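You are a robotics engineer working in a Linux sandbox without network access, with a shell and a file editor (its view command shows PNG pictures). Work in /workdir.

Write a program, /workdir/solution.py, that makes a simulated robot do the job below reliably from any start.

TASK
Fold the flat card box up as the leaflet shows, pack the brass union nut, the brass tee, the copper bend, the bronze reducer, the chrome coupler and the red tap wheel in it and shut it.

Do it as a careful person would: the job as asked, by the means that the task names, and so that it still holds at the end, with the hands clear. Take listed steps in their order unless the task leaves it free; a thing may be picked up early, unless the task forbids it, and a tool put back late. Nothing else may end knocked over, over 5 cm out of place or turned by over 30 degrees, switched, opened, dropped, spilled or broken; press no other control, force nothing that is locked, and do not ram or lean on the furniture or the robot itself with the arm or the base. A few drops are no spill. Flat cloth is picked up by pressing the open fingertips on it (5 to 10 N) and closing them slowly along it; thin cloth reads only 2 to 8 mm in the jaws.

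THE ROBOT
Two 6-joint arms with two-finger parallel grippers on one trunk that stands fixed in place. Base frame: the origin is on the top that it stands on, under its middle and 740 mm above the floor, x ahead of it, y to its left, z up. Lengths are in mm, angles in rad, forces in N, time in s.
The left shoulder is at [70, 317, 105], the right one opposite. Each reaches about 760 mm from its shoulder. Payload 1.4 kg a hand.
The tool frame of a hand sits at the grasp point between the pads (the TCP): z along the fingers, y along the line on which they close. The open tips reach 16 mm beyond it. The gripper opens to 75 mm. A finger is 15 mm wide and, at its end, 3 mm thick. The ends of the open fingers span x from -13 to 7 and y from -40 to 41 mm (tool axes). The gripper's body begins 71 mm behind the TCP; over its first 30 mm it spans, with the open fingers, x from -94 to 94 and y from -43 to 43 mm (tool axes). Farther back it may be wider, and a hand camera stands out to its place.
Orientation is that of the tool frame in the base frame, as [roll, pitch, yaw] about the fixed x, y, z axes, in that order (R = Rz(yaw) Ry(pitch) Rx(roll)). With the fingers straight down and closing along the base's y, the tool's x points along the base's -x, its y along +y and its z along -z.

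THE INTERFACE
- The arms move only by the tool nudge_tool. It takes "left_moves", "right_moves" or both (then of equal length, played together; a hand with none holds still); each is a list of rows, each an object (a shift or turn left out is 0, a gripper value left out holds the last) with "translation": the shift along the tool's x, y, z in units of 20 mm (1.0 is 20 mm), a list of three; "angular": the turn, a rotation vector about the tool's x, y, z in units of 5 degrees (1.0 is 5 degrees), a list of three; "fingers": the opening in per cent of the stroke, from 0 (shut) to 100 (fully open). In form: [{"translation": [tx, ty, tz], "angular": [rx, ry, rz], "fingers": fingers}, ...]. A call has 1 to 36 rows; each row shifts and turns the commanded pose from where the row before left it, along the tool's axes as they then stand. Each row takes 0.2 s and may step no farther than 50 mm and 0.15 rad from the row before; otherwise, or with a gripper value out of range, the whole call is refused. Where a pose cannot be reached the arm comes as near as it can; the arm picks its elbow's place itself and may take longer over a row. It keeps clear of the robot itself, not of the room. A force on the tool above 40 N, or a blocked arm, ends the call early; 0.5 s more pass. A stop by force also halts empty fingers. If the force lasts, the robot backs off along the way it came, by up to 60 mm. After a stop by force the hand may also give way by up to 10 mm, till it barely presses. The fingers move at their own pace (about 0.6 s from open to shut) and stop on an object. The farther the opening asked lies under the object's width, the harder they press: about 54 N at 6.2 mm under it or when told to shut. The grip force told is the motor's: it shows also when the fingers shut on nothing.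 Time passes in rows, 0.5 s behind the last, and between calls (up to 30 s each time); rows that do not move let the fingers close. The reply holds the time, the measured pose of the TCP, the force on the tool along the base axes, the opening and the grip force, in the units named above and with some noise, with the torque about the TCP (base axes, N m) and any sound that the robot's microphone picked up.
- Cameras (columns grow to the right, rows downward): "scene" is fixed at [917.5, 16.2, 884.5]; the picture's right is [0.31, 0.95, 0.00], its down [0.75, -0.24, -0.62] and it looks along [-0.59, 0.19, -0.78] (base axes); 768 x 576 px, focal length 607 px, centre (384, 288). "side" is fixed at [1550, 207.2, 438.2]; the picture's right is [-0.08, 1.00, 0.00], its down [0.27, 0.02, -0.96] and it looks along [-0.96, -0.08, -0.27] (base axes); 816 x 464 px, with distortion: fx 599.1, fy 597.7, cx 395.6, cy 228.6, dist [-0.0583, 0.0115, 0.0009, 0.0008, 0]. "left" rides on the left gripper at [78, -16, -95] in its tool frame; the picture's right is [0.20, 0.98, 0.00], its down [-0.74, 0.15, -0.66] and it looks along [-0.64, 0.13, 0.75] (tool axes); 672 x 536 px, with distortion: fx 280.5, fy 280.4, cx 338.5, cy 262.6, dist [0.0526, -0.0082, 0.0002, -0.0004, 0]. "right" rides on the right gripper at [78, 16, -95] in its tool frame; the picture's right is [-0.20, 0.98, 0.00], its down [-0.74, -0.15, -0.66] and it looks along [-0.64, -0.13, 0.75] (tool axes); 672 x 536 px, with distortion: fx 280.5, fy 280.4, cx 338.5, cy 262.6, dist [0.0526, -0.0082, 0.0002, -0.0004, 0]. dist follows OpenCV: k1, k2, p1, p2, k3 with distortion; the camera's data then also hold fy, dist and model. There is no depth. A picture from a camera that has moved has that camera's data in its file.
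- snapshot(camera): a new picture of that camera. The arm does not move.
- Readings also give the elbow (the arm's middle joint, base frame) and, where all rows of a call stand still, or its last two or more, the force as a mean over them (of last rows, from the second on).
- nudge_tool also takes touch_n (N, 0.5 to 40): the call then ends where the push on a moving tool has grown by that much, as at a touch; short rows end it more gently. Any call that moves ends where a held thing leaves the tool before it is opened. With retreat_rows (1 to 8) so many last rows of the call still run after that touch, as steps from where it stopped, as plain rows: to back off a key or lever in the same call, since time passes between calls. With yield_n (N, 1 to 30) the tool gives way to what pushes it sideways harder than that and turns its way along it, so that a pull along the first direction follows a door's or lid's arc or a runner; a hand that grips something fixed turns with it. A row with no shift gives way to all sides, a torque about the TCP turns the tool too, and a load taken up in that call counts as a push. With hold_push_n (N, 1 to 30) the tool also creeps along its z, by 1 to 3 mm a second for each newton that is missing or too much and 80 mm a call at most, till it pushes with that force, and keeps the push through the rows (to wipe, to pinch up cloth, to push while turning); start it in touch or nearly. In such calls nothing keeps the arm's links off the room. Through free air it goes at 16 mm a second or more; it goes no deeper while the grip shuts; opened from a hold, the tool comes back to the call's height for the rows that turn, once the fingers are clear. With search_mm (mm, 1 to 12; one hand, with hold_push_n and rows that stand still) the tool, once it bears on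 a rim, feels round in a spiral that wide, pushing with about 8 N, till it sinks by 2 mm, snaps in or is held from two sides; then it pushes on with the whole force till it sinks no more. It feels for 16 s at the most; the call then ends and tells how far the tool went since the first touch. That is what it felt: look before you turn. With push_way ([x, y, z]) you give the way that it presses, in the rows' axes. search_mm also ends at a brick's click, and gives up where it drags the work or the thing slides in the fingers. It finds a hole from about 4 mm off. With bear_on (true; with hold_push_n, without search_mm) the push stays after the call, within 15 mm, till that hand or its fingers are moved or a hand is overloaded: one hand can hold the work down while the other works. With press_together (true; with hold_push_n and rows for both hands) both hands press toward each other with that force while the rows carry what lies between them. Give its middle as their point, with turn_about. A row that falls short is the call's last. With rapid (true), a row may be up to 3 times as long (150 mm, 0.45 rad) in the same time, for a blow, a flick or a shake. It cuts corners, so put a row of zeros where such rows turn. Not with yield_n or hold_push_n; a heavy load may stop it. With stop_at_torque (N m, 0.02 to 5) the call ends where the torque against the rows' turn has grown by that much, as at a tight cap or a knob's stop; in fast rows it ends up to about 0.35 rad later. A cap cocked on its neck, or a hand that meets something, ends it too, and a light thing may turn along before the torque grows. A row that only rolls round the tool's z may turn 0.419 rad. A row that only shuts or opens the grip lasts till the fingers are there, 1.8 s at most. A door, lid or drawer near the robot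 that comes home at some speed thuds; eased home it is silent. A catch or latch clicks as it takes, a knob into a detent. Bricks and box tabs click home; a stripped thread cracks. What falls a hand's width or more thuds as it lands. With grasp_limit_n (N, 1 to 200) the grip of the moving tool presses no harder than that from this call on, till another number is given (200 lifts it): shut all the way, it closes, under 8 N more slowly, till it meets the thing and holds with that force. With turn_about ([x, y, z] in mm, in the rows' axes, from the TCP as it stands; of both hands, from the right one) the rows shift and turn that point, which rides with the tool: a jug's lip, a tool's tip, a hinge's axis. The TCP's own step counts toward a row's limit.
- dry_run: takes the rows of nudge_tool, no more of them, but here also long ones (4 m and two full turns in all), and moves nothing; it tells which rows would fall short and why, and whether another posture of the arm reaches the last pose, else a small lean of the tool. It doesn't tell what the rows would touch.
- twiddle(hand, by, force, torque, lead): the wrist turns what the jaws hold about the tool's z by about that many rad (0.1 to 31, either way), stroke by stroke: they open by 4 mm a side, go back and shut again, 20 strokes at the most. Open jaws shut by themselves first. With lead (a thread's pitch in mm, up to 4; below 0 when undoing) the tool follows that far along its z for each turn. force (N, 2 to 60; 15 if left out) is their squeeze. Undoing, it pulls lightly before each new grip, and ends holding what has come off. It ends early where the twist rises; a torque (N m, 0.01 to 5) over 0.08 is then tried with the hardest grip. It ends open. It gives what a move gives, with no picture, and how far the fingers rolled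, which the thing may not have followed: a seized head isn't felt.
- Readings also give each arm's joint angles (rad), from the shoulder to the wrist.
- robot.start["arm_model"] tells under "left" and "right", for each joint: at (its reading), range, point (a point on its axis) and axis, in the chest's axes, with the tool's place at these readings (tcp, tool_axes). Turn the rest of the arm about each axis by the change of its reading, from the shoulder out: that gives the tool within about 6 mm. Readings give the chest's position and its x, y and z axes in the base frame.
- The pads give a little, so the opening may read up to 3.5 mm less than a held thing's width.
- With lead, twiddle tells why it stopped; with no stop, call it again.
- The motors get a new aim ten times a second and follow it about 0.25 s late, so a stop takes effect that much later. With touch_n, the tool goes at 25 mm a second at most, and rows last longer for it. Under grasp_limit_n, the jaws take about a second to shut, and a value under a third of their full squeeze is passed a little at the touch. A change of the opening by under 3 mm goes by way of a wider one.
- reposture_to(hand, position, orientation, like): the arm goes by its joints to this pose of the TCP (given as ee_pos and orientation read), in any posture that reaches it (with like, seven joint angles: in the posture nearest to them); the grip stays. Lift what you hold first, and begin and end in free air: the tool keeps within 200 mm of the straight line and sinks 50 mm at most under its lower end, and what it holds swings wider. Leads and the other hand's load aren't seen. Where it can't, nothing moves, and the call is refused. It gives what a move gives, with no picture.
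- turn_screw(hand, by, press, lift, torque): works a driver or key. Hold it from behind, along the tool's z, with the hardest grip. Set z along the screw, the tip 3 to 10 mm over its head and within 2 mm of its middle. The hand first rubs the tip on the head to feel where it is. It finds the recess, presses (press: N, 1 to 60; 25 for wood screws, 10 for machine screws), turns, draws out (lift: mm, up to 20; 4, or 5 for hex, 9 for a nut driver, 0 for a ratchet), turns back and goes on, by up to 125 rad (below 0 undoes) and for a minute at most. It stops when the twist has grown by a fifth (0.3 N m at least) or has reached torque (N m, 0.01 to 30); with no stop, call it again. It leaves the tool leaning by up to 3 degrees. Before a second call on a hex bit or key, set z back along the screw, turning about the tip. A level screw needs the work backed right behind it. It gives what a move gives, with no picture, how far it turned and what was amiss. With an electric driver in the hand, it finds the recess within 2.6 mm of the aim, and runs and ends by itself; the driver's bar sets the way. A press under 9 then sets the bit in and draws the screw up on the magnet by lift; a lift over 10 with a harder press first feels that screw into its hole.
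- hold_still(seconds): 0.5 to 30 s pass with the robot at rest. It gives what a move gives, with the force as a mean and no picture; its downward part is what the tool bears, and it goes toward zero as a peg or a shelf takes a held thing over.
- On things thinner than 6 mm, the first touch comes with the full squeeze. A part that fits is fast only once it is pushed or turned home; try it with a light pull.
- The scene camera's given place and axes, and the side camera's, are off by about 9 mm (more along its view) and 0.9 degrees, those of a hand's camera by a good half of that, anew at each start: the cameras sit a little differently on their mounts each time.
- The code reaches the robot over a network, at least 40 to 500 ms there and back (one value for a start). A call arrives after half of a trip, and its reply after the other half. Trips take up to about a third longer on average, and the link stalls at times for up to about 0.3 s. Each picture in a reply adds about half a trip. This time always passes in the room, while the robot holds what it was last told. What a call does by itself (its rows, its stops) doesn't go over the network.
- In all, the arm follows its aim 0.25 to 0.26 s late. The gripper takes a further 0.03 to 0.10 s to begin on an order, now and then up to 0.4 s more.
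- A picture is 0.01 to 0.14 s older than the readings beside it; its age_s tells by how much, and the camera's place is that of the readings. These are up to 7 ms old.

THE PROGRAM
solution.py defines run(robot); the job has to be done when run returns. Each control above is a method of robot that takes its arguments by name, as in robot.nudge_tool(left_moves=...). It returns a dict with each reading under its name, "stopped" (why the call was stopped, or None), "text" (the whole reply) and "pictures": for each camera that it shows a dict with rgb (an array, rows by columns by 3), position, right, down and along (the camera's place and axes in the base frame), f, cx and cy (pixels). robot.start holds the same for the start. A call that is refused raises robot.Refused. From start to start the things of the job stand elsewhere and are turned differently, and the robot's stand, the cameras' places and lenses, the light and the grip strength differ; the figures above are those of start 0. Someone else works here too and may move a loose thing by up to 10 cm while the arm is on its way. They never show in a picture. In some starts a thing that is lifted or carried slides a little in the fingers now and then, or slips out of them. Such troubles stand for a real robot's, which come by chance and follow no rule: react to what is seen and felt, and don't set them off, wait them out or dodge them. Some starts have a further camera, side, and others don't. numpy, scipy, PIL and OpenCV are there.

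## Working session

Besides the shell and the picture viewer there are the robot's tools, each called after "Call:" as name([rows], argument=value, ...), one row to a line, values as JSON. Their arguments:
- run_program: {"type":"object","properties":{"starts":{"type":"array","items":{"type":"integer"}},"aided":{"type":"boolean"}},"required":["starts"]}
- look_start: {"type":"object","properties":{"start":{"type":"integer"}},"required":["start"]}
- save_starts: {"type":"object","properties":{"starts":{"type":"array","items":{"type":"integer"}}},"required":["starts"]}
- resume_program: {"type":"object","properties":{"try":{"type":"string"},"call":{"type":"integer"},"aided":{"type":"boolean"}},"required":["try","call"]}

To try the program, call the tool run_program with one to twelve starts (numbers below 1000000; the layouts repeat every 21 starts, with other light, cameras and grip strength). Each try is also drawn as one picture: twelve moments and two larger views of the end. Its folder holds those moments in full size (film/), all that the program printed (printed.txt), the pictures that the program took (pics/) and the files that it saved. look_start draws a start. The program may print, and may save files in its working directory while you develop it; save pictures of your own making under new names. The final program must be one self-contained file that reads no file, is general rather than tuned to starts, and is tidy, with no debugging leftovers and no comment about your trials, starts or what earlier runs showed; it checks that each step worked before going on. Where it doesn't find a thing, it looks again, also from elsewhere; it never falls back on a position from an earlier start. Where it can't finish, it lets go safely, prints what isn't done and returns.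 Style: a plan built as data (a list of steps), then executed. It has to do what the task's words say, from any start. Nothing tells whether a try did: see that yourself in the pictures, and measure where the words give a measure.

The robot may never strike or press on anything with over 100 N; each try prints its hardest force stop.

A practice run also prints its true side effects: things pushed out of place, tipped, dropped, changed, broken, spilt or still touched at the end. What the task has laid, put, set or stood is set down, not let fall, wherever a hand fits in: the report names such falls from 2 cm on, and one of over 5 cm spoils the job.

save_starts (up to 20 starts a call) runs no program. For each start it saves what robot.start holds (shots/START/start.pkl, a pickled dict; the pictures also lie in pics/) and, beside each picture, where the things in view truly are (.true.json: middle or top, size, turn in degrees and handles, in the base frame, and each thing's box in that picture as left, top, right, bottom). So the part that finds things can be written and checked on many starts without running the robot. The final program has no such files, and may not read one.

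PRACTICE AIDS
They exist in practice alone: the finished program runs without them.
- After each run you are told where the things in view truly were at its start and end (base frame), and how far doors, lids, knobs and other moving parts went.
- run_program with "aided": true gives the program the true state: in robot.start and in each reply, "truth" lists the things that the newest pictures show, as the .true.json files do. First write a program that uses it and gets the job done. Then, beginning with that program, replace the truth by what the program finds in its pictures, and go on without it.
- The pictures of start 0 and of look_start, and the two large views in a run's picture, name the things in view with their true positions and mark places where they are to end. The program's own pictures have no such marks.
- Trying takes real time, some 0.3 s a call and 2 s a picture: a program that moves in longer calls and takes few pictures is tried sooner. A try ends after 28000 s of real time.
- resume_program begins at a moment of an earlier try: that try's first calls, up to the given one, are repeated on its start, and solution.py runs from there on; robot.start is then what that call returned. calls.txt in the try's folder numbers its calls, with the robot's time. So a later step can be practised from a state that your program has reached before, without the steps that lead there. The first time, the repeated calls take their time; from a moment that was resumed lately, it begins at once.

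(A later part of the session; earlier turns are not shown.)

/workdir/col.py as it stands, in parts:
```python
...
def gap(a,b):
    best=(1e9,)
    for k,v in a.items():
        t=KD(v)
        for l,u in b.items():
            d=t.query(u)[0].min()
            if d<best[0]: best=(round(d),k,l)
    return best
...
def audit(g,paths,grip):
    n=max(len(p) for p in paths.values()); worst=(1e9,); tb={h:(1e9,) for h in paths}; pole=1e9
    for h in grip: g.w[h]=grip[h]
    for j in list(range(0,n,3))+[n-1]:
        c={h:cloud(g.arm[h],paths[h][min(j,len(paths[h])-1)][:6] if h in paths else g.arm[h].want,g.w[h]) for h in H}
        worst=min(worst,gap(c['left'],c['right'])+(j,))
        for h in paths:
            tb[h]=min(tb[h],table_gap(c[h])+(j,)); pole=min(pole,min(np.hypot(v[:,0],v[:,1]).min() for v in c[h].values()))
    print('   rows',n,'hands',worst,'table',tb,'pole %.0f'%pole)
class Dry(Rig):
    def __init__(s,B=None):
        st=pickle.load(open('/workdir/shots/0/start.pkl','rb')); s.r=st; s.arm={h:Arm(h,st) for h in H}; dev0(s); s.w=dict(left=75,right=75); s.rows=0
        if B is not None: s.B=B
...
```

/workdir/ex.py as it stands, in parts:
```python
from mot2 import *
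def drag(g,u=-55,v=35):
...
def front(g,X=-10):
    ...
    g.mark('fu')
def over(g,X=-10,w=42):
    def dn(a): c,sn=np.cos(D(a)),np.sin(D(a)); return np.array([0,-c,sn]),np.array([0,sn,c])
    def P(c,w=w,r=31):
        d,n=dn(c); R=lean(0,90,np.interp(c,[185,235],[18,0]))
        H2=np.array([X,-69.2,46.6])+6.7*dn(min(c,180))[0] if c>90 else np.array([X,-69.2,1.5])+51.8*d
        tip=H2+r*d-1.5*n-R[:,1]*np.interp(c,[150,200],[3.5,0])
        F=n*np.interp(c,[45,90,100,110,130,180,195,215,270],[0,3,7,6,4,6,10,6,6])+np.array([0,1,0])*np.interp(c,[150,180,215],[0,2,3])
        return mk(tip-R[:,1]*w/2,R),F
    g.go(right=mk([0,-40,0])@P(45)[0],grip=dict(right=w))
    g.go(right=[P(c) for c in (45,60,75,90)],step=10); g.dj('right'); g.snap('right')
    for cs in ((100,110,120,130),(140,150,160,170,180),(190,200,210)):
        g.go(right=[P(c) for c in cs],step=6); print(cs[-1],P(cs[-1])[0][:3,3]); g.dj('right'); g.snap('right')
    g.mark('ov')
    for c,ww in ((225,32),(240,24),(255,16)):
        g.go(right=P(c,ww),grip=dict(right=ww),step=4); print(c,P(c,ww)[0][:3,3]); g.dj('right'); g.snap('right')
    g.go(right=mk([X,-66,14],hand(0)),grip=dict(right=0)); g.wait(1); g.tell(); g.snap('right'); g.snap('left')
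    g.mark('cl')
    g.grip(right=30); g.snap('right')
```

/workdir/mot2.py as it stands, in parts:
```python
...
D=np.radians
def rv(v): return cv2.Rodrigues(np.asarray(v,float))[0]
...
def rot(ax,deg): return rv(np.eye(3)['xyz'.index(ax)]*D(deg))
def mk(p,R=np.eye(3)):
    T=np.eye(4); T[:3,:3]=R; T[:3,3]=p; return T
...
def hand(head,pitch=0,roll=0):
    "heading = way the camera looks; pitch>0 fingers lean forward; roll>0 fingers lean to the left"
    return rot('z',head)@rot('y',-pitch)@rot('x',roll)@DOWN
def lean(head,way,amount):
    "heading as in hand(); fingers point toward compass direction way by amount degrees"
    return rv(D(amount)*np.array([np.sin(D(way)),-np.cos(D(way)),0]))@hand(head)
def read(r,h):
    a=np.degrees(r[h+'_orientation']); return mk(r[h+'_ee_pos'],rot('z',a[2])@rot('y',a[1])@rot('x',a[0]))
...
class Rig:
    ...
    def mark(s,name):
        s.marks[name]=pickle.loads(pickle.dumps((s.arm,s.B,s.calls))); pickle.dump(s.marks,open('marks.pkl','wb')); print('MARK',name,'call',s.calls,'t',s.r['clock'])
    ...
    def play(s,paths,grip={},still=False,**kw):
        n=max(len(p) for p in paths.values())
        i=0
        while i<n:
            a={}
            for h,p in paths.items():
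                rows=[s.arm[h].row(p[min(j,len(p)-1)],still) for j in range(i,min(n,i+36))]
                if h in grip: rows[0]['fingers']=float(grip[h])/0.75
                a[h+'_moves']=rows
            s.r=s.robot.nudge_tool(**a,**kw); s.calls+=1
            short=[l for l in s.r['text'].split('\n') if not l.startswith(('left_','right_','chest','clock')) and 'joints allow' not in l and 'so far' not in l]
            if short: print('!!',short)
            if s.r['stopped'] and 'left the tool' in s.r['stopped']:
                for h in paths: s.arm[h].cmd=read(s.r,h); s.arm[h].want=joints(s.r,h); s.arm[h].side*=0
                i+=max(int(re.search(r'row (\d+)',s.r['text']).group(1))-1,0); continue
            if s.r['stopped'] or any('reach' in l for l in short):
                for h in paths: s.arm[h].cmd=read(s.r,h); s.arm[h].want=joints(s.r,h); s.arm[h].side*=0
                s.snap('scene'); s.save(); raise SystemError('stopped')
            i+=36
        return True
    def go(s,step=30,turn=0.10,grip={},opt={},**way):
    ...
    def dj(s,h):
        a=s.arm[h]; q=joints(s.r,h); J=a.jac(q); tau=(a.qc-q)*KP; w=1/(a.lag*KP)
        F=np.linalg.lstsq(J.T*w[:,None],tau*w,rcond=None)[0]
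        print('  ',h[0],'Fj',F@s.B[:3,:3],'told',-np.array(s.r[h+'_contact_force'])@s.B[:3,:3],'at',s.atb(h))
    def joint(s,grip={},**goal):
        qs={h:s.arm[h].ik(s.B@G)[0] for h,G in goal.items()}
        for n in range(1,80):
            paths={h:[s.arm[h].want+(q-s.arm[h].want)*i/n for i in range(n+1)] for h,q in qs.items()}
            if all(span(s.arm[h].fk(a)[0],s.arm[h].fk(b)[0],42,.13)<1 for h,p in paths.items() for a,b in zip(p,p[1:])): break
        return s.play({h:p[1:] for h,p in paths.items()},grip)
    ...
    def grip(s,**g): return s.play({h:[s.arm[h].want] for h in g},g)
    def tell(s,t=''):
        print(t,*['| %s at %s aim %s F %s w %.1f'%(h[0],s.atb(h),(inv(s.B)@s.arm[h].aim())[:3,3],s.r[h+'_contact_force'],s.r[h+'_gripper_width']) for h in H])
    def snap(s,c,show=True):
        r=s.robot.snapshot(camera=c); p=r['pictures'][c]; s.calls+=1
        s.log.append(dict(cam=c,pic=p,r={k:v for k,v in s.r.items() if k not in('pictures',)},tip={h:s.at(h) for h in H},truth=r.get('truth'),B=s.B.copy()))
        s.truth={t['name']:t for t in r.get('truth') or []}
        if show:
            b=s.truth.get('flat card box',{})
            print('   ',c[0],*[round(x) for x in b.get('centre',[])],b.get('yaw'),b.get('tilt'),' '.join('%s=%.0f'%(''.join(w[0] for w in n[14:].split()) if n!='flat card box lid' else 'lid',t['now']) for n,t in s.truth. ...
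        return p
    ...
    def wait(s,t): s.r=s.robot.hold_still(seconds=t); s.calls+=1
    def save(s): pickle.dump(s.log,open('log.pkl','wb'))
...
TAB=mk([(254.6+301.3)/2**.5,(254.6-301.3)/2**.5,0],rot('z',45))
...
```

View /workdir/v/a.png

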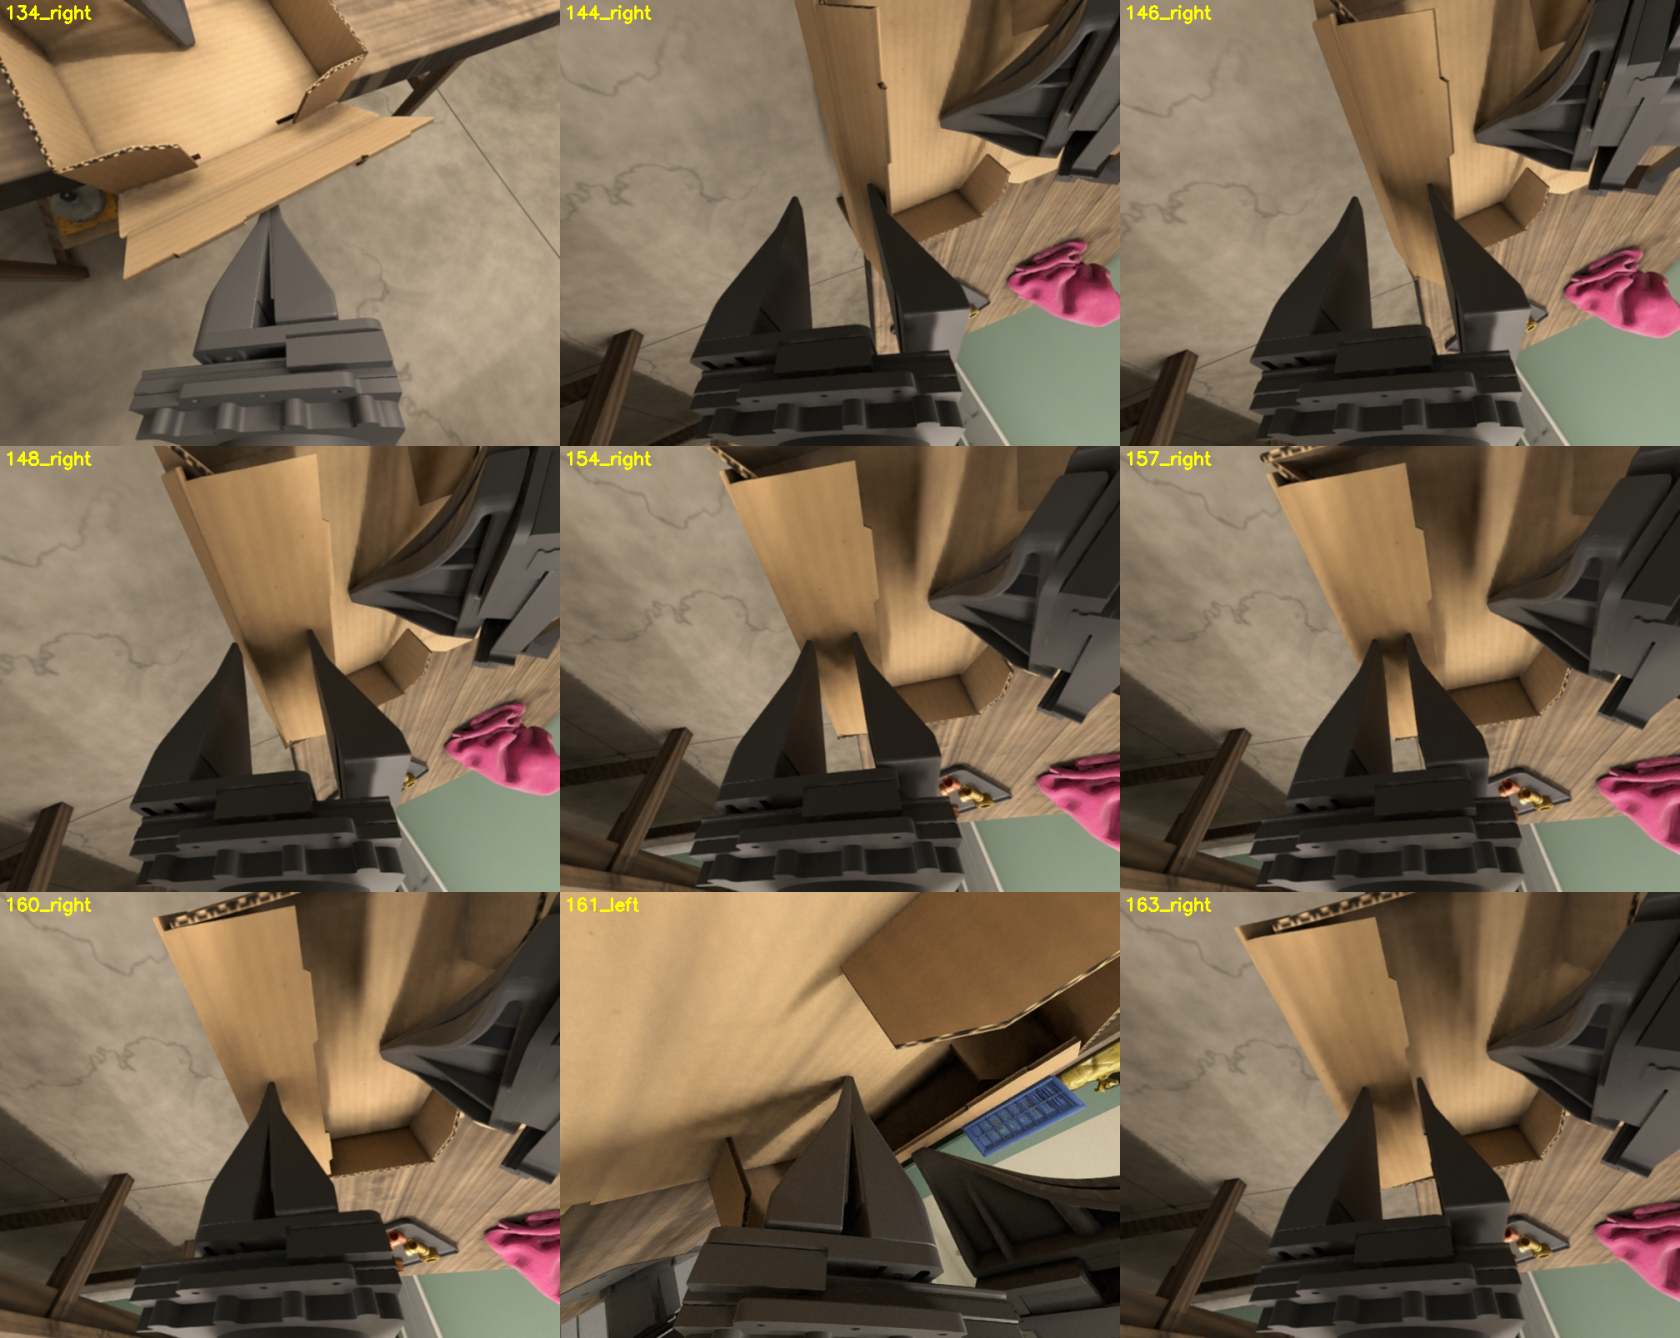

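```bash
cd /workdir
python3 - <<'E'
s=open('ex.py').read()
s=s[:s.index('def over(')]
s+='''def over(g,X=-10,w=42):
    def dn(a): c,sn=np.cos(D(a)),np.sin(D(a)); return np.array([0,-c,sn]),np.array([0,sn,c])
    def P(c,fw,Fn=0,Fy=0,w=w,r=31):
        d,n=dn(c); R=lean(0,90,np.interp(c,[185,235],[12,0]))
        H2=np.array([X,-69.2,1.5])+45.1*dn(min(c,fw))[0]+6.7*dn(min(c,180))[0]
        tip=H2+r*d-1.5*n-R[:,1]*np.interp(c,[150,200],[3.5,0])
        return mk(tip-R[:,1]*w/2,R),n*Fn+[0,Fy,0]
    def show(p): print('aim',p[0][:3,3]); g.dj('right'); g.snap('right')
    g.go(right=mk([0,-40,0])@P(45,90)[0],grip=dict(right=w))
    W=[P(45,90),P(60,90,1),P(90,95,3),P(110,97,6),P(130,98,7),P(150,98,6),P(165,96,6)]
    g.go(right=W,step=8); g.wait(1); show(W[-1])
    W=[P(150,85),P(125,75)]; g.go(right=W,step=8); show(W[-1])
    g.mark('p1')
    W=[P(140,82,3),P(160,84,4.5),P(178,85,6,-1)]; g.go(right=W,step=6); show(W[-1])
    W=[P(190,87,10,-1),P(205,89,10,0)]; g.go(right=W,step=5); show(W[-1])
    W=[P(220,89,8,2,38)]; g.go(right=W,step=5,grip=dict(right=38)); show(W[-1])
    g.mark('ov')
    for c,ww in ((235,28),(250,18)):
        p=P(c,90,6,4,ww); g.go(right=p,grip=dict(right=ww),step=4); show(p)
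    g.go(right=mk([X,-66,14],hand(0)),grip=dict(right=0)); g.wait(1); g.tell(); g.snap('right'); g.snap('left')
    g.mark('cl')
    g.grip(right=30); g.snap('right')
'''
open('ex.py','w').write(s)
E
cat > solution.py <<'E'
import sys; sys.path.insert(0,'/workdir')
from ex import *
def run(robot):
    g=Rig(robot,('023_start0','fu'))
    over(g); g.snap('scene'); g.save()
E
```

```text
(no output)
```

Call:
resume_program(try="023_start0", call=108, aided=true)

```text
start 0: the program ran to its end; ended at 237 s after 23 calls; force stops 0; side effects: carton is still touched; carton inner is still touched; picture: runs/024_start0/film.png
truly, at the start (base frame, mm): flat card box middle [255.0, 144.0, 2.0], turned 40.0 degrees; brass union nut middle [527.0, 415.0, 12.0], turned -96.0 degrees; flat card box inside top [254.0, 145.0, 3.0], turned 40.0 degrees; brass tee middle [520.0, 353.0, 14.0], turned -96.0 degrees; copper bend middle [514.0, 283.0, 13.0], turned -96.0 degrees; bronze reducer middle [597.0, 408.0, 14.0], turned -96.0 degrees; chrome coupler middle [591.0, 346.0, 14.0], turned -96.0 degrees; red tap wheel middle [585.0, 284.0, 13.0], turned -96.0 degrees; pink t-shirt middle [361.0, 523.0, 35.0], its own corners (two of the hem, then the upper outer ends) [[415.0, 462.0, 2.0], [349.0, 503.0, 1.0], [419.0, 604.0, 1.0], [353.0, 428.0, 3.0]], the middle of its top edge [334.0, 625.0, 2.0], 17% lying open; flat card box right lid wing middle [223.0, 353.0, 2.0], turned to 0.0 degrees (shut 90.0, open 0.0); flat card box lid flap middle [89.0, 344.0, 2.0], turned to 0.0 degrees (shut 90.0, open 0.0); flat card box lid middle [141.0, 281.0, 2.0], turned to -0.0 degrees (shut 90.0, open 0.0); flat card box right back ear middle [289.0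, 290.0, 2.0], turned to 0.0 degrees (shut 90.0, open 0.0); flat card box inner wall middle [346.0, 34.0, 2.0], turned to 0.0 degrees (shut 90.0, open 0.0); flat card box back wall middle [197.0, 214.0, 2.0], turned to -0.0 degrees (shut 90.0, open 0.0); flat card box left front ear middle [224.0, -5.0, 2.0], turned to -0.0 degrees (shut 90.0, open 0.0)
truly, at the end (base frame, mm): flat card box middle [333.0, -42.0, 1.0], turned 50.0 degrees; brass union nut middle [527.0, 415.0, 12.0], turned -96.0 degrees; flat card box inside top [332.0, -41.0, 3.0], turned 50.0 degrees; brass tee middle [520.0, 353.0, 14.0], turned -96.0 degrees; copper bend middle [514.0, 283.0, 13.0], turned -96.0 degrees; bronze reducer middle [597.0, 408.0, 14.0], turned -96.0 degrees; chrome coupler middle [591.0, 346.0, 14.0], turned -96.0 degrees; red tap wheel middle [585.0, 284.0, 13.0], turned -96.0 degrees; flat card box inner wall middle [371.0, -75.0, 45.0], turned to 8.7 degrees (shut 90.0, open 0.0); flat card box wall top middle [391.0, -91.0, 46.0], turned to 96.0 degrees (shut 90.0, open 0.0); flat card box back wall middle [263.0, 17.0, 2.0], turned to 0.1 degrees (shut 90.0, open 0.0); flat card box front wall middle [389.0, -90.0, 23.0], turned to 77.3 degrees (shut 90.0, open 0.0); flat card box left front ear middle [337.0, -135.0, 24.0], turned to 95.8 degrees (shut 90.0, open 0.0); flat card box right back ear middle [323.0, 60.0, 24.0], turned to 73.0 degrees (shut 90.0, open 0.0); flat card box left back ear middle [233.0, -51.0, 24.0], turned to 79.0 degrees (shut 90.0, open 0.0); flat card box right front ear middle [424.0, -30.0, 24.0], turned to 98.3 degrees (shut 90.0, open 0.0)
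truly, parts that move: flat card box right lid wing turns from 90 (shut) to 0 (open) degrees: 0 at the start, 0 to 0 on the way, 0 at the end; flat card box lid flap turns from 90 (shut) to 0 (open) degrees: 0 at the start, 0 to 0 on the way, 0 at the end; flat card box lid turns from 90 (shut) to 0 (open) degrees: -0 at the start, -0 to -0 on the way, -0 at the end; flat card box right back ear turns from 90 (shut) to 0 (open) degrees: 0 at the start, 0 to 73.1 on the way, 73 at the end; flat card box inner wall turns from 90 (shut) to 0 (open) degrees: 0 at the start, 0 to 12.4 on the way, 8.7 at the end; flat card box back wall turns from 90 (shut) to 0 (open) degrees: -0 at the start, -0 to 0.2 on the way, 0.1 at the end; flat card box left front ear turns from 90 (shut) to 0 (open) degrees: -0 at the start, -0 to 135.4 on the way, 95.8 at the end; flat card box left side turns from 90 (shut) to 0 (open) degrees: 78.6 at the start, 76.3 to 78.6 on the way, 76.3 at the end
ik short by 0.2, tilt 16
ik short by 0.1, tilt 2
aim [-10.  -51.4  52.7]
   r Fj [ 0.5  0.9 -6. ] told [-1.5  2.8 -5.7] at [-10.1 -46.6  52.7]
    r 332 -42 1 50.0 0 wt=49 iw=12 fw=102 lfe=135 rbe=73 lbe=79 rfe=137
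aim [-10.  -84.4  71.7]
   r Fj [-0.1 -0.2 -0.7] told [ 4.2 -1.   1.4] at [ -9.6 -86.5  71.7]
    r 332 -42 1 50.0 0 iw=3 wt=29 fw=81 rbe=73 lfe=86 lbe=79 rfe=86
MARK p1 call 114 t 220.8
aim [-10.  -57.6  44.6]
   r Fj [  0.2   0.3 -10.1] told [ -2.3   3.3 -10.5] at [ -8.7 -61.4  53.1]
    r 332 -42 1 50.0 0 wt=49 iw=9 fw=98 lfe=123 rbe=73 lbe=79 rfe=123
aim [-10.  -55.4  32.2]
   r Fj [  0.3  -3.5 -17.4] told [ -1.2   0.8 -16.4] at [ -9.2 -62.2  51.4]
    r 332 -42 1 50.0 0 wt=55 iw=9 fw=98 lfe=128 rbe=73 lbe=79 rfe=128
aim [-10.  -57.5  26.6]
   r Fj [  0.6  -3.4 -16.4] told [ -1.5   0.2 -17.4] at [ -9.3 -59.8  51.1]
    r 332 -42 1 50.0 0 wt=59 iw=10 fw=98 lfe=130 rbe=73 lbe=79 rfe=130
MARK ov call 120 t 227.9
aim [-10.  -57.5  22.1]
   r Fj [  0.5  -2.3 -15.4] told [ -1.1   0.9 -16.4] at [ -9.4 -54.8  50.7]
    r 332 -42 1 50.0 0 wt=64 iw=10 fw=96 lfe=130 rbe=73 lbe=79 rfe=131
aim [-10.  -59.5  18. ]
   r Fj [ -0.1  -3.8 -19.6] told [  2.6  -2.2 -18. ] at [-10.  -53.7  49.2]
    r 333 -42 1 50.0 0 wt=69 iw=10 fw=95 lfe=131 rbe=73 lbe=79 rfe=132
 | l at [11.4 38.5 -7.6] aim [ 4.9 22.   2.9] F [-1.5, 0.9, 26.6] w 0.0 | r at [ -9.9 -53.9  44.6] aim [-10.1 -66.   14. ] F [-2.5, 1.9, 15.9] w 0.0
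    r 333 -42 1 50.0 0 iw=7 wt=94 fw=83 lfe=120 rbe=73 lbe=79 rfe=123
    l 333 -42 1 50.0 0 iw=7 wt=94 fw=83 lfe=119 rbe=73 lbe=79 rfe=123
MARK cl call 128 t 234.1
    r 333 -42 1 50.0 0 iw=9 wt=96 fw=78 lfe=98 rbe=73 lbe=79 rfe=100
    s 333 -42 1 50.0 0 iw=9 wt=96 fw=77 lfe=97 rbe=73 lbe=79 rfe=99
```

```bash
cd /workdir
python3 - <<'E'
s=open('ex.py').read()
a=s.index('    g.go(right=mk([0,-40,0])@P(45,90)[0]'); b=s.index("    W=[P(190,87")
s=s[:a]+'''    g.go(right=mk([0,-40,0])@P(45,90,w=58)[0],grip=dict(right=58))
    for W in ([(45,90),(60,90,1),(90,95,3),(110,98,6),(130,100,7),(150,101,6),(160,100,6.5)],[(162,90,7,-3),(164,78,7,-3)],[(170,68,7,-2.5),(185,68,8,0)],[(165,65),(130,55)]):
        W=[P(*p,w=58,r=33) for p in W]; g.go(right=W,step=7); show(W[-1])
    g.mark('p1')
    W=[P(130,55)]; g.go(right=W,grip=dict(right=w))
    W=[P(140,72,1.5),P(160,82,3),P(178,86,5,0)]; g.go(right=W,step=6); show(W[-1])
'''+s[b:]
open('ex.py','w').write(s)
E
```

```text
(no output)
```

Call:
resume_program(try="023_start0", call=108, aided=true)

```text
start 0: the program ran to its end; ended at 241 s after 27 calls; force stops 0; side effects: carton is still touched; carton inner is still touched; picture: runs/025_start0/film.png
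truly, at the start (base frame, mm): flat card box middle [255.0, 144.0, 2.0], turned 40.0 degrees; brass union nut middle [527.0, 415.0, 12.0], turned -96.0 degrees; flat card box inside top [254.0, 145.0, 3.0], turned 40.0 degrees; brass tee middle [520.0, 353.0, 14.0], turned -96.0 degrees; copper bend middle [514.0, 283.0, 13.0], turned -96.0 degrees; bronze reducer middle [597.0, 408.0, 14.0], turned -96.0 degrees; chrome coupler middle [591.0, 346.0, 14.0], turned -96.0 degrees; red tap wheel middle [585.0, 284.0, 13.0], turned -96.0 degrees; pink t-shirt middle [361.0, 523.0, 35.0], its own corners (two of the hem, then the upper outer ends) [[415.0, 462.0, 2.0], [349.0, 503.0, 1.0], [419.0, 604.0, 1.0], [353.0, 428.0, 3.0]], the middle of its top edge [334.0, 625.0, 2.0], 17% lying open; flat card box right lid wing middle [223.0, 353.0, 2.0], turned to 0.0 degrees (shut 90.0, open 0.0); flat card box lid flap middle [89.0, 344.0, 2.0], turned to 0.0 degrees (shut 90.0, open 0.0); flat card box lid middle [141.0, 281.0, 2.0], turned to -0.0 degrees (shut 90.0, open 0.0); flat card box right back ear middle [289.0, 290.0, 2.0], turned to 0.0 degrees (shut 90.0, open 0.0); flat card box inner wall middle [346.0, 34.0, 2.0], turned to 0.0 degrees (shut 90.0, open 0.0); flat card box back wall middle [197.0, 214.0, 2.0], turned to -0.0 degrees (shut 90.0, open 0.0); flat card box left front ear middle [224.0, -5.0, 2.0], turned to -0.0 degrees (shut 90.0, open 0.0)
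truly, at the end (base frame, mm): flat card box middle [333.0, -42.0, 1.0], turned 50.0 degrees; brass union nut middle [527.0, 415.0, 12.0], turned -96.0 degrees; flat card box inside top [331.0, -41.0, 3.0], turned 50.0 degrees; brass tee middle [520.0, 353.0, 14.0], turned -96.0 degrees; copper bend middle [514.0, 283.0, 13.0], turned -96.0 degrees; bronze reducer middle [597.0, 408.0, 14.0], turned -96.0 degrees; chrome coupler middle [591.0, 346.0, 14.0], turned -96.0 degrees; red tap wheel middle [585.0, 284.0, 13.0], turned -96.0 degrees; flat card box wall top middle [382.0, -84.0, 47.0], turned to 80.7 degrees (shut 90.0, open 0.0); flat card box inner wall middle [362.0, -67.0, 48.0], turned to 5.2 degrees (shut 90.0, open 0.0); flat card box front wall middle [385.0, -86.0, 24.0], turned to 91.9 degrees (shut 90.0, open 0.0); flat card box back wall middle [263.0, 17.0, 2.0], turned to 0.1 degrees (shut 90.0, open 0.0); flat card box right back ear middle [324.0, 61.0, 25.0], turned to 73.0 degrees (shut 90.0, open 0.0); flat card box left front ear middle [322.0, -131.0, 25.0], turned to 125.8 degrees (shut 90.0, open 0.0); flat card box left back ear middle [232.0, -53.0, 25.0], turned to 79.0 degrees (shut 90.0, open 0.0); flat card box right front ear middle [419.0, -17.0, 25.0], turned to 124.7 degrees (shut 90.0, open 0.0)
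truly, parts that move: flat card box right lid wing turns from 90 (shut) to 0 (open) degrees: 0 at the start, 0 to 0 on the way, 0 at the end; flat card box lid flap turns from 90 (shut) to 0 (open) degrees: 0 at the start, 0 to 0 on the way, 0 at the end; flat card box lid turns from 90 (shut) to 0 (open) degrees: -0 at the start, -0 to -0 on the way, -0 at the end; flat card box right back ear turns from 90 (shut) to 0 (open) degrees: 0 at the start, 0 to 73.1 on the way, 73 at the end; flat card box inner wall turns from 90 (shut) to 0 (open) degrees: 0 at the start, 0 to 12.6 on the way, 5.2 at the end; flat card box back wall turns from 90 (shut) to 0 (open) degrees: -0 at the start, -0 to 0.2 on the way, 0.1 at the end; flat card box left front ear turns from 90 (shut) to 0 (open) degrees: -0 at the start, -0 to 134.8 on the way, 125.8 at the end; flat card box left back ear turns from 90 (shut) to 0 (open) degrees: 79 at the start, 79 to 79 on the way, 79 at the end
ik short by 0.2, tilt 16
ik short by 0.1, tilt 4
aim [-10.  -55.7  54.3]
   r Fj [ 0.5  1.5 -5.5] told [-2.4  3.8 -6.3] at [-10.  -51.4  52.1]
    r 332 -42 1 50.0 0 wt=49 iw=13 fw=102 rbe=73 lfe=135 lbe=79 rfe=141
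aim [-10.  -71.7  51.4]
   r Fj [-0.3 -2.4 -7. ] told [ 3.  -2.5 -5.4] at [-10.2 -65.3  52. ]
    r 332 -42 1 50.0 0 wt=49 iw=11 fw=98 lfe=125 rbe=73 lbe=79 rfe=124
aim [-10.  -75.8  35.7]
   r Fj [ -0.3  -1.  -15.7] told [ -1.5   1.1 -13.4] at [-10.7 -68.2  46.4]
    r 332 -42 1 50.0 0 wt=54 iw=10 fw=99 lfe=130 rbe=73 lbe=79 rfe=131
aim [ -10.  -102.5   63.1]
   r Fj [-0.4  0.2  0. ] told [ 3.6 -1.2  1.6] at [ -10.1 -105.9   61.5]
    r 332 -42 1 50.0 0 iw=2 wt=30 fw=75 rbe=73 lbe=79 lfe=84 rfe=84
MARK p1 call 117 t 224.1
aim [-10.  -56.8  44.6]
   r Fj [ 0.4  2.1 -8.1] told [-2.2  3.7 -8.7] at [ -7.8 -66.7  50.1]
    r 332 -42 1 50.0 0 wt=54 iw=7 fw=98 lfe=122 rbe=73 lbe=79 rfe=123
aim [-10.  -55.4  32.2]
   r Fj [  0.4  -2.6 -16.6] told [ -2.7   2.4 -17.8] at [ -8.7 -68.4  50.4]
    r 332 -42 1 50.0 0 wt=56 iw=7 fw=98 lfe=125 rbe=73 lbe=79 rfe=126
aim [-10.  -57.5  26.6]
   r Fj [  0.5  -2.6 -16.2] told [ -2.6  -0.6 -16.6] at [ -8.6 -66.6  51.5]
    r 332 -42 1 50.0 0 wt=58 iw=7 fw=97 lfe=126 rbe=73 lbe=79 rfe=127
MARK ov call 124 t 232.3
aim [-10.  -57.5  22.1]
   r Fj [  0.5  -1.5 -15.3] told [ -2.    1.6 -15.5] at [ -8.8 -60.7  51.6]
    r 333 -42 1 50.0 0 wt=63 iw=7 fw=96 lfe=126 rbe=73 lbe=79 rfe=127
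aim [-10.  -59.5  18. ]
   r Fj [ -0.1  -3.1 -19.6] told [  0.4  -1.4 -18.5] at [ -9.4 -59.2  49.9]
    r 333 -42 1 50.0 0 wt=66 iw=7 fw=95 lfe=126 rbe=73 lbe=79 rfe=127
 | l at [11.2 39.2 -8. ] aim [ 4.9 22.   2.9] F [-1.4, 1.7, 26.4] w 0.0 | r at [ -9.5 -56.8  48.4] aim [-10.1 -66.   14. ] F [-2.5, 1.2, 16.1] w 0.0
    r 333 -42 1 50.0 0 iw=7 wt=79 fw=86 lfe=118 rbe=73 lbe=79 rfe=120
    l 333 -42 1 50.0 0 iw=7 wt=79 fw=86 lfe=118 rbe=73 lbe=79 rfe=120
MARK cl call 132 t 238.6
    r 333 -42 1 50.0 0 wt=81 iw=5 fw=92 rbe=73 lfe=126 lbe=79 rfe=125
    s 333 -42 1 50.0 0 wt=81 iw=5 fw=92 rbe=73 lfe=126 lbe=79 rfe=125
```

```bash
cd /workdir
cat > boxm.py <<'E'
from mot2 import *
def both(P): return P+[(-x,y) for x,y in P[::-1]]
def mir(P): return [(-x,y) for x,y in P[::-1]]
SIDE=[(96.5,-66.5),(141.6,-66.5),(141.6,66.5),(96.5,66.5)]
FEAR=[(99.8,-65.8),(99.8,-123.4),(129.5,-123.4),(139.4,-104),(139.4,-65.8)]
BEAR=[(100,65.8),(139.9,65.8),(140,100),(130,118.8),(100,118.8)]
WING=[(91.8,119),(98,121),(109,130),(122,146),(129.5,161),(129.5,221),(93.5,236),(91.8,236)]
# name: parent, hinge point, hinge axis, outline (counter-clockwise)
PAN={'base':(None,None,None,both([(96.5,-69.2),(96.5,68.9)])),
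'rs':('base',(96.5,0),(0,-1),SIDE),'ls':('base',(-96.5,0),(0,1),mir(SIDE)),
'rfe':('rs',(0,-65.8),(-1,0),FEAR),'lfe':('ls',(0,-65.8),(-1,0),mir(FEAR)),
'rbe':('rs',(0,65.8),(1,0),BEAR),'lbe':('ls',(0,65.8),(1,0),mir(BEAR)),
'fw':('base',(0,-69.2),(-1,0),both([(97.5,-114.3),(97.5,-69.2)])),
'wt':('fw',(0,-114.3),(-1,0),both([(96.5,-121),(96.5,-114.3)])),
'iw':('wt',(0,-121),(-1,0),both([(36,-162.4),(36,-165.4),(70,-165.4),(70,-162.4),(90.5,-162.4),(93.5,-121)])),
'bw':('base',(0,68.9),(1,0),both([(96.7,68.9),(96.7,113.9)])),
'lid':('bw',(0,113.9),(1,0),both([(91.8,113.9),(91.8,241.9)])),
'rw':('lid',(91.8,0),(0,-1),WING),'lw':('lid',(-91.8,0),(0,1),mir(WING)),
'lf':('lid',(0,241.9),(1,0),both([(87,241.9),(77.5,280)]))}
def poses(ang):
    T={}
    for k,(p,c,a,_) in PAN.items():
        if p is None: T[k]=np.eye(4); continue
        R=rv(D(ang.get(k,0))*np.array([*a,0.])); c=np.array([*c,1.5]); T[k]=T[p]@mk(c-R@c,R)
    return T
_pts={}
def pts(k,d=3):
    if k not in _pts:
        P=np.array(PAN[k][3],np.float32); lo,hi=P.min(0),P.max(0)
        G=[(x,y) for x in np.arange(lo[0],hi[0],d) for y in np.arange(lo[1],hi[1],d) if cv2.pointPolygonTest(P,(float(x),float(y)),False)>=0]
        for a,b in zip(P,np.roll(P,-1,0)): G+=[a+(b-a)*t for t in np.linspace(0,1,int(np.linalg.norm(b-a)/2)+2)]
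        _pts[k]=np.c_[np.array(G),np.full(len(G),1.5)]
    return _pts[k]
def boxcloud(ang,only=None):
    return {k:pts(k)@T[:3,:3].T+T[:3,3] for k,T in poses(ang).items() if only is None or k in only}
E
python3 - <<'E'
s=open('/workdir/col.py').read()
s=s.replace("from mot2 import *","from boxm import *")
s=s.replace("worst=(1e9,); tb=","worst=(1e9,); bx=(1e9,); tb=")
s=s.replace("        for h in paths:\n            tb[h]","        for h in paths:\n            if g.avoid: bx=min(bx,gap({k:v@g.B[:3,:3].T+g.B[:3,3] for k,v in g.avoid.items()},c[h])+(h[0],j))\n            tb[h]")
s=s.replace("'pole %.0f'%pole)","'pole %.0f'%pole,'box',bx)")
s=s.replace("s.rows=0","s.rows=0; s.avoid=None")
open('/workdir/col.py','w').write(s)
s=open('/workdir/ex.py').read()
s+='''
def dnf(a): c,sn=np.cos(D(a)),np.sin(D(a)); return np.array([0,-c,sn]),np.array([0,sn,c])
def fork(g,X=-33,w=8):
    def P(fw,c,w=w,F=0,back=0,mid=False):
        d,n=dnf(fw); df,nf=dnf(c); R=lean(0,90,90-c)@rot('y',-np.interp(c,[45,100],[25,0]))
        tip=np.array([X,-69.2,1.5])+43*d+(0 if mid else 1.5)*n+back*df
        return mk(tip-(0 if mid else w/2)*nf,R),-F*n
    def show(p): print('aim',p[0][:3,3]); g.dj('right'); g.snap('right')
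    g.go(right=mk([0,0,-12])@P(48,48,back=80,mid=True)[0],grip=dict(right=50))
    p=P(48,48,back=70,mid=True); g.go(right=p); show(p)
    p=P(48,48,mid=True); g.go(right=p,step=15); g.grip(right=w); show(p)
    for W in ([(45,65,w,5),(30,80,w,8)],[(15,95,w,10),(0,100,w,11),(0,112,w,11)]):
        W=[P(*p) for p in W]; g.go(right=W,step=6,turn=.06); g.wait(1.5); show(W[-1])
    W=[P(20,100,w,3),P(40,100)]; g.go(right=W,step=10); show(W[-1])
    g.go(right=P(40,100,back=60,mid=True),grip=dict(right=42),step=15); g.snap('right')
    g.mark('fk')
def lock(g,X=-10,w=42):
    def P(c,fw,Fn=0,Fy=0,w=w,r=31):
        d,n=dnf(c); R=lean(0,90,np.interp(c,[185,235],[15,0]))
        H2=np.array([X,-69.2,1.5])+45.1*dnf(fw)[0]+6.7*dnf(min(c,180))[0]
        tip=H2+r*d-1.5*n-R[:,1]*np.interp(c,[150,200],[3.5,0])
        return mk(tip-R[:,1]*w/2,R),n*Fn+[0,Fy,0]
    def show(p): print('aim',p[0][:3,3]); g.dj('right'); g.snap('right')
    g.go(right=[mk([0,-25,50])@P(100,40)[0],mk([0,-25,0])@P(100,40)[0]],grip=dict(right=w))
    for W in ([(100,40),(125,58,1.5),(150,70,3)],[(165,80,3.5,1),(178,88,4.5,1.5)],[(190,90,10,1),(205,90,10,2)]):
        W=[P(*p) for p in W]; g.go(right=W,step=6); show(W[-1])
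    g.mark('ov')
    for c,ww in ((220,36),(235,28),(250,18)):
        p=P(c,90,7,4,ww); g.go(right=p,grip=dict(right=ww),step=4); show(p)
    g.go(right=mk([X,-66,14],hand(0)),grip=dict(right=0)); g.wait(1); g.tell(); g.snap('right'); g.snap('left')
    g.mark('cl')
    g.grip(right=30); g.snap('right')
'''
open('/workdir/ex.py','w').write(s)
E
cat > t.py <<'E'
from col import *; from ex import *
g=Dry(TAB@mk([-49,37.5,0],rot('z',5))); g.tell=lambda:0
g.joint(left=mk([10,32,3],lean(-150,-90,38)),right=mk([-10,-165,60],lean(-90,60,50)),grip=dict(left=0))
g.avoid=boxcloud(dict(ls=77,rs=77,lfe=80,rfe=80,lbe=79,rbe=73),['ls','rs','lfe','rfe'])
fork(g); lock(g)
E
python3 t.py
```

```text
   rows 19 hands (181, 'body', 'f1', 15) table {'left': (0, 'f2', 18), 'right': (74, 'arm', 18)} pole 160 box (1000000000.0,)
ik short by 0.2, tilt 4
   rows 14 hands (141, 'body', 'f1', 13) table {'right': (74, 'arm', 0)} pole 273 box (75, 'lfe', 'f1', 'r', 13)
ik short by 0.1, tilt 2
   rows 1 hands (134, 'body', 'f1', 0) table {'right': (79, 'arm', 0)} pole 273 box (74, 'lfe', 'f1', 'r', 0)
aim [ -33.  -144.8   85.5]
   rows 5 hands (106, 'body', 'f1', 4) table {'right': (66, 'f1', 4)} pole 271 box (12, 'lfe', 'f1', 'r', 4)
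   rows 1 hands (122, 'body', 'body', 0) table {'right': (68, 'f1', 0)} pole 271 box (18, 'lfe', 'f1', 'r', 0)
aim [-33.  -98.   33.5]
   rows 14 hands (90, 'body', 'body', 13) table {'right': (68, 'f1', 0)} pole 264 box (18, 'lfe', 'f1', 'r', 0)
aim [ -33.  -109.6   23.6]
   rows 13 hands (51, 'body', 'body', 12) table {'right': (58, 'body', 12)} pole 242 box (11, 'lfe', 'f1', 'r', 12)
aim [ -33.  -115.9    4.5]
   rows 8 hands (51, 'body', 'body', 0) table {'right': (61, 'f1', 0)} pole 244 box (12, 'lfe', 'f1', 'r', 0)
aim [ -33.  -105.1   31. ]
   rows 4 hands (54, 'body', 'body', 0) table {'right': (59, 'f1', 0)} pole 246 box (10, 'lfe', 'f1', 'r', 0)
MARK fk 15.8
ik short by 0.1, tilt 12
   rows 7 hands (78, 'body', 'f1', 0) table {'right': (77, 'arm', 6)} pole 253 box (47, 'lfe', 'f1', 'r', 0)
ik short by 0.1, tilt 2
   rows 15 hands (73, 'body', 'f1', 14) table {'right': (66, 'f1', 14)} pole 258 box (41, 'lfe', 'f1', 'r', 12)
aim [-10.  -76.4  57.7]
   rows 6 hands (54, 'body', 'f1', 5) table {'right': (49, 'f1', 5)} pole 254 box (31, 'rfe', 'f2', 'r', 5)
aim [-10.  -54.9  43.6]
   rows 5 hands (44, 'body', 'body', 4) table {'right': (35, 'f1', 4)} pole 250 box (24, 'rfe', 'f2', 'r', 4)
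aim [-10.  -54.5  31.6]
MARK ov 22.400000000000002
   rows 3 hands (39, 'body', 'body', 2) table {'right': (28, 'f1', 2)} pole 247 box (22, 'rfe', 'f2', 'r', 2)
aim [-10.  -55.7  26.4]
   rows 2 hands (35, 'body', 'body', 1) table {'right': (22, 'f1', 1)} pole 243 box (20, 'rfe', 'f2', 'r', 1)
aim [-10.  -57.5  22.1]
   rows 2 hands (36, 'body', 'body', 0) table {'right': (21, 'f1', 1)} pole 244 box (17, 'rfe', 'f2', 'r', 1)
aim [-10.  -59.5  18. ]
   rows 2 hands (40, 'body', 'body', 0) table {'right': (27, 'f1', 0)} pole 245 box (15, 'rfe', 'f2', 'r', 1)
MARK cl 24.200000000000003
   rows 1 hands (43, 'body', 'body', 0) table {'right': (17, 'f1', 0)} pole 246 box (15, 'rfe', 'f2', 'r', 0)
```

```bash
cd /workdir && cat > solution.py <<'E'
import sys; sys.path.insert(0,'/workdir')
from ex import *
def run(robot):
    g=Rig(robot,('023_start0','fu'))
    fork(g,-26); lock(g); g.snap('scene'); g.save()
E
```

```text
(no output)
```

Call:
resume_program(try="023_start0", call=108, aided=true)

```text
start 0: the program ran to its end; ended at 253 s after 37 calls; force stops 0; side effects: carton is still touched; picture: runs/026_start0/film.png
truly, at the start (base frame, mm): flat card box middle [255.0, 144.0, 2.0], turned 40.0 degrees; brass union nut middle [527.0, 415.0, 12.0], turned -96.0 degrees; flat card box inside top [254.0, 145.0, 3.0], turned 40.0 degrees; brass tee middle [520.0, 353.0, 14.0], turned -96.0 degrees; copper bend middle [514.0, 283.0, 13.0], turned -96.0 degrees; bronze reducer middle [597.0, 408.0, 14.0], turned -96.0 degrees; chrome coupler middle [591.0, 346.0, 14.0], turned -96.0 degrees; red tap wheel middle [585.0, 284.0, 13.0], turned -96.0 degrees; pink t-shirt middle [361.0, 523.0, 35.0], its own corners (two of the hem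, then the upper outer ends) [[415.0, 462.0, 2.0], [349.0, 503.0, 1.0], [419.0, 604.0, 1.0], [353.0, 428.0, 3.0]], the middle of its top edge [334.0, 625.0, 2.0], 17% lying open; flat card box right lid wing middle [223.0, 353.0, 2.0], turned to 0.0 degrees (shut 90.0, open 0.0); flat card box lid flap middle [89.0, 344.0, 2.0], turned to 0.0 degrees (shut 90.0, open 0.0); flat card box lid middle [141.0, 281.0, 2.0], turned to -0.0 degrees (shut 90.0, open 0.0); flat card box right back ear middle [289.0, 290.0, 2.0], turned to 0.0 degrees (shut 90.0, open 0.0); flat card box inner wall middle [346.0, 34.0, 2.0], turned to 0.0 degrees (shut 90.0, open 0.0); flat card box back wall middle [197.0, 214.0, 2.0], turned to -0.0 degrees (shut 90.0, open 0.0); flat card box left front ear middle [224.0, -5.0, 2.0], turned to -0.0 degrees (shut 90.0, open 0.0)
truly, at the end (base frame, mm): flat card box middle [333.0, -41.0, 2.0], turned 50.0 degrees; brass union nut middle [527.0, 415.0, 12.0], turned -96.0 degrees; flat card box inside top [332.0, -40.0, 3.0], turned 50.0 degrees; brass tee middle [520.0, 353.0, 14.0], turned -96.0 degrees; copper bend middle [514.0, 283.0, 13.0], turned -96.0 degrees; bronze reducer middle [597.0, 408.0, 14.0], turned -96.0 degrees; chrome coupler middle [591.0, 346.0, 14.0], turned -96.0 degrees; red tap wheel middle [585.0, 284.0, 13.0], turned -96.0 degrees; flat card box front wall middle [403.0, -101.0, 3.0], turned to 4.4 degrees (shut 90.0, open 0.0); flat card box wall top middle [421.0, -116.0, 8.0], turned to 59.5 degrees (shut 90.0, open 0.0); flat card box back wall middle [263.0, 18.0, 2.0], turned to 0.0 degrees (shut 90.0, open 0.0); flat card box inner wall middle [429.0, -123.0, 31.0], turned to 1.4 degrees (shut 90.0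, open 0.0); flat card box left front ear middle [339.0, -144.0, 30.0], turned to 79.0 degrees (shut 90.0, open 0.0); flat card box right back ear middle [327.0, 65.0, 28.0], turned to 73.0 degrees (shut 90.0, open 0.0); flat card box right front ear middle [434.0, -31.0, 29.0], turned to 80.1 degrees (shut 90.0, open 0.0); flat card box left back ear middle [229.0, -55.0, 29.0], turned to 78.9 degrees (shut 90.0, open 0.0)
truly, parts that move: flat card box right lid wing turns from 90 (shut) to 0 (open) degrees: 0 at the start, 0 to 0 on the way, 0 at the end; flat card box lid flap turns from 90 (shut) to 0 (open) degrees: 0 at the start, 0 to 0 on the way, 0 at the end; flat card box lid turns from 90 (shut) to 0 (open) degrees: -0 at the start, -0 to -0 on the way, -0 at the end; flat card box right back ear turns from 90 (shut) to 0 (open) degrees: 0 at the start, 0 to 73.1 on the way, 73 at the end; flat card box inner wall turns from 90 (shut) to 0 (open) degrees: 0 at the start, 0 to 13.3 on the way, 1.4 at the end; flat card box back wall turns from 90 (shut) to 0 (open) degrees: -0 at the start, -0.7 to 0.2 on the way, 0 at the end; flat card box left front ear turns from 90 (shut) to 0 (open) degrees: -0 at the start, -0 to 79 on the way, 79 at the end; flat card box left back ear turns from 90 (shut) to 0 (open) degrees: 79 at the start, 78.9 to 79 on the way, 78.9 at the end
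[ -26.  -144.8   85.5]
   r Fj [ 0.2 -0.1 -0.6] told [-1.8  2.7 -0.9] at [ -24.3 -143.6   85.1]
    r 332 -42 1 50.0 0 iw=1 rbe=73 wt=1 lbe=79 rs=77 fw=48 ls=76
aim [-26.  -98.   33.5]
   r Fj [-0.1 -0.1  0.4] told [-1.3  2.3 -0.2] at [-25.4 -95.7  32.5]
    r 332 -42 1 50.0 0 wt=1 iw=1 fw=48 lfe=79 rbe=73 lbe=79 rs=77
aim [ -26.  -109.6   23.6]
   r Fj [ 0.2 -4.5 -6.1] told [-1.7 -2.1 -5.4] at [ -27.9 -109.9   20. ]
    r 333 -42 1 50.0 0 wt=35 iw=13 fw=27 lfe=79 rbe=73 lbe=79 rs=77
!! ['stopped in row 8 (right hand): the held thing left the tool; the commanded pose is now the measured one']
aim [ -26.  -115.9    4.5]
   r Fj [ 0.3  0.9 -2.8] told [ 0.2  2.5 -6.5] at [ -27.  -111.1   -6.1]
    r 333 -42 2 50.0 1 iw=9 wt=107 fw=-14 lfe=79 rbe=73 lbe=79 rs=78
aim [ -26.  -105.1   31. ]
   r Fj [0.5 1.3 3.3] told [2.5 0.9 1.8] at [ -26.1 -105.7   32.1]
    r 333 -41 2 50.0 0 iw=2 wt=71 fw=22 lfe=79 rbe=73 lbe=79 rs=78
    r 333 -41 2 50.0 0 rbe=73 iw=2 lbe=79 lfe=79 wt=60 fw=8 rs=78
MARK fk call 125 t 231.6
ik short by 0.1, tilt 12
ik short by 0.1, tilt 2
aim [-10.  -76.4  57.7]
   r Fj [0.4 0.2 0.7] told [-3.9  2.   0.2] at [ -9.8 -69.8  50.8]
    r 333 -41 2 50.0 0 iw=1 fw=8 wt=60 lfe=79 rbe=73 lbe=79 rfe=80
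aim [-10.  -54.9  43.6]
   r Fj [ 0.2 -0.2  0.3] told [-3.2  1.1 -0.9] at [ -8.8 -46.7  33. ]
    r 333 -41 2 50.0 0 fw=8 lfe=79 wt=60 iw=1 rbe=73 rfe=80 lbe=79
aim [-10.  -54.5  31.6]
   r Fj [-0.1 -0.6  1.2] told [ 0.5 -0.4  0. ] at [ -6.9 -67.9   8.6]
    r 333 -41 2 50.0 0 fw=4 wt=60 iw=1 lfe=79 rbe=73 rfe=80 lbe=79
MARK ov call 132 t 242.6
aim [-10.  -55.7  26.4]
   r Fj [ 0.1 -0.5  1.4] told [-1.2  0.5  0.1] at [-10.  -58.2  12.5]
    r 333 -41 2 50.0 0 fw=4 wt=60 lfe=79 iw=1 rbe=73 rfe=80 lbe=79
aim [-10.  -57.5  22.1]
   r Fj [ 0.2 -0.4  1.6] told [-2.5  0.2  0.1] at [ -9.9 -64.   12.1]
    r 333 -41 2 50.0 0 fw=4 wt=60 iw=1 lfe=79 rbe=73 rfe=80 lbe=79
aim [-10.  -59.5  18. ]
   r Fj [-0.5 -0.9 -1.9] told [-0.4 -1.6 -1.1] at [-10.7 -70.8  10.2]
    r 333 -41 2 50.0 0 fw=4 wt=60 iw=1 lfe=79 rbe=73 rfe=80 lbe=79
 | l at [ 8.9 30.8  3.4] aim [ 4.9 22.   2.9] F [-1.8, 1.2, 2.0] w 0.0 | r at [-13.  -68.2   9.1] aim [-10.1 -66.   14. ] F [-0.7, -0.8, -0.2] w 0.0
    r 333 -41 2 50.0 0 fw=4 wt=60 iw=1 lfe=79 rbe=73 rfe=80 lbe=79
    l 333 -41 2 50.0 0 fw=4 wt=60 iw=1 lfe=79 rbe=73 rfe=80 lbe=79
MARK cl call 142 t 250.5
    r 333 -41 2 50.0 0 fw=4 wt=60 iw=1 lfe=79 rbe=73 rfe=80 lbe=79
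    s 333 -41 2 50.0 0 fw=4 wt=60 iw=1 lfe=79 rbe=73 rfe=80 lbe=79
```

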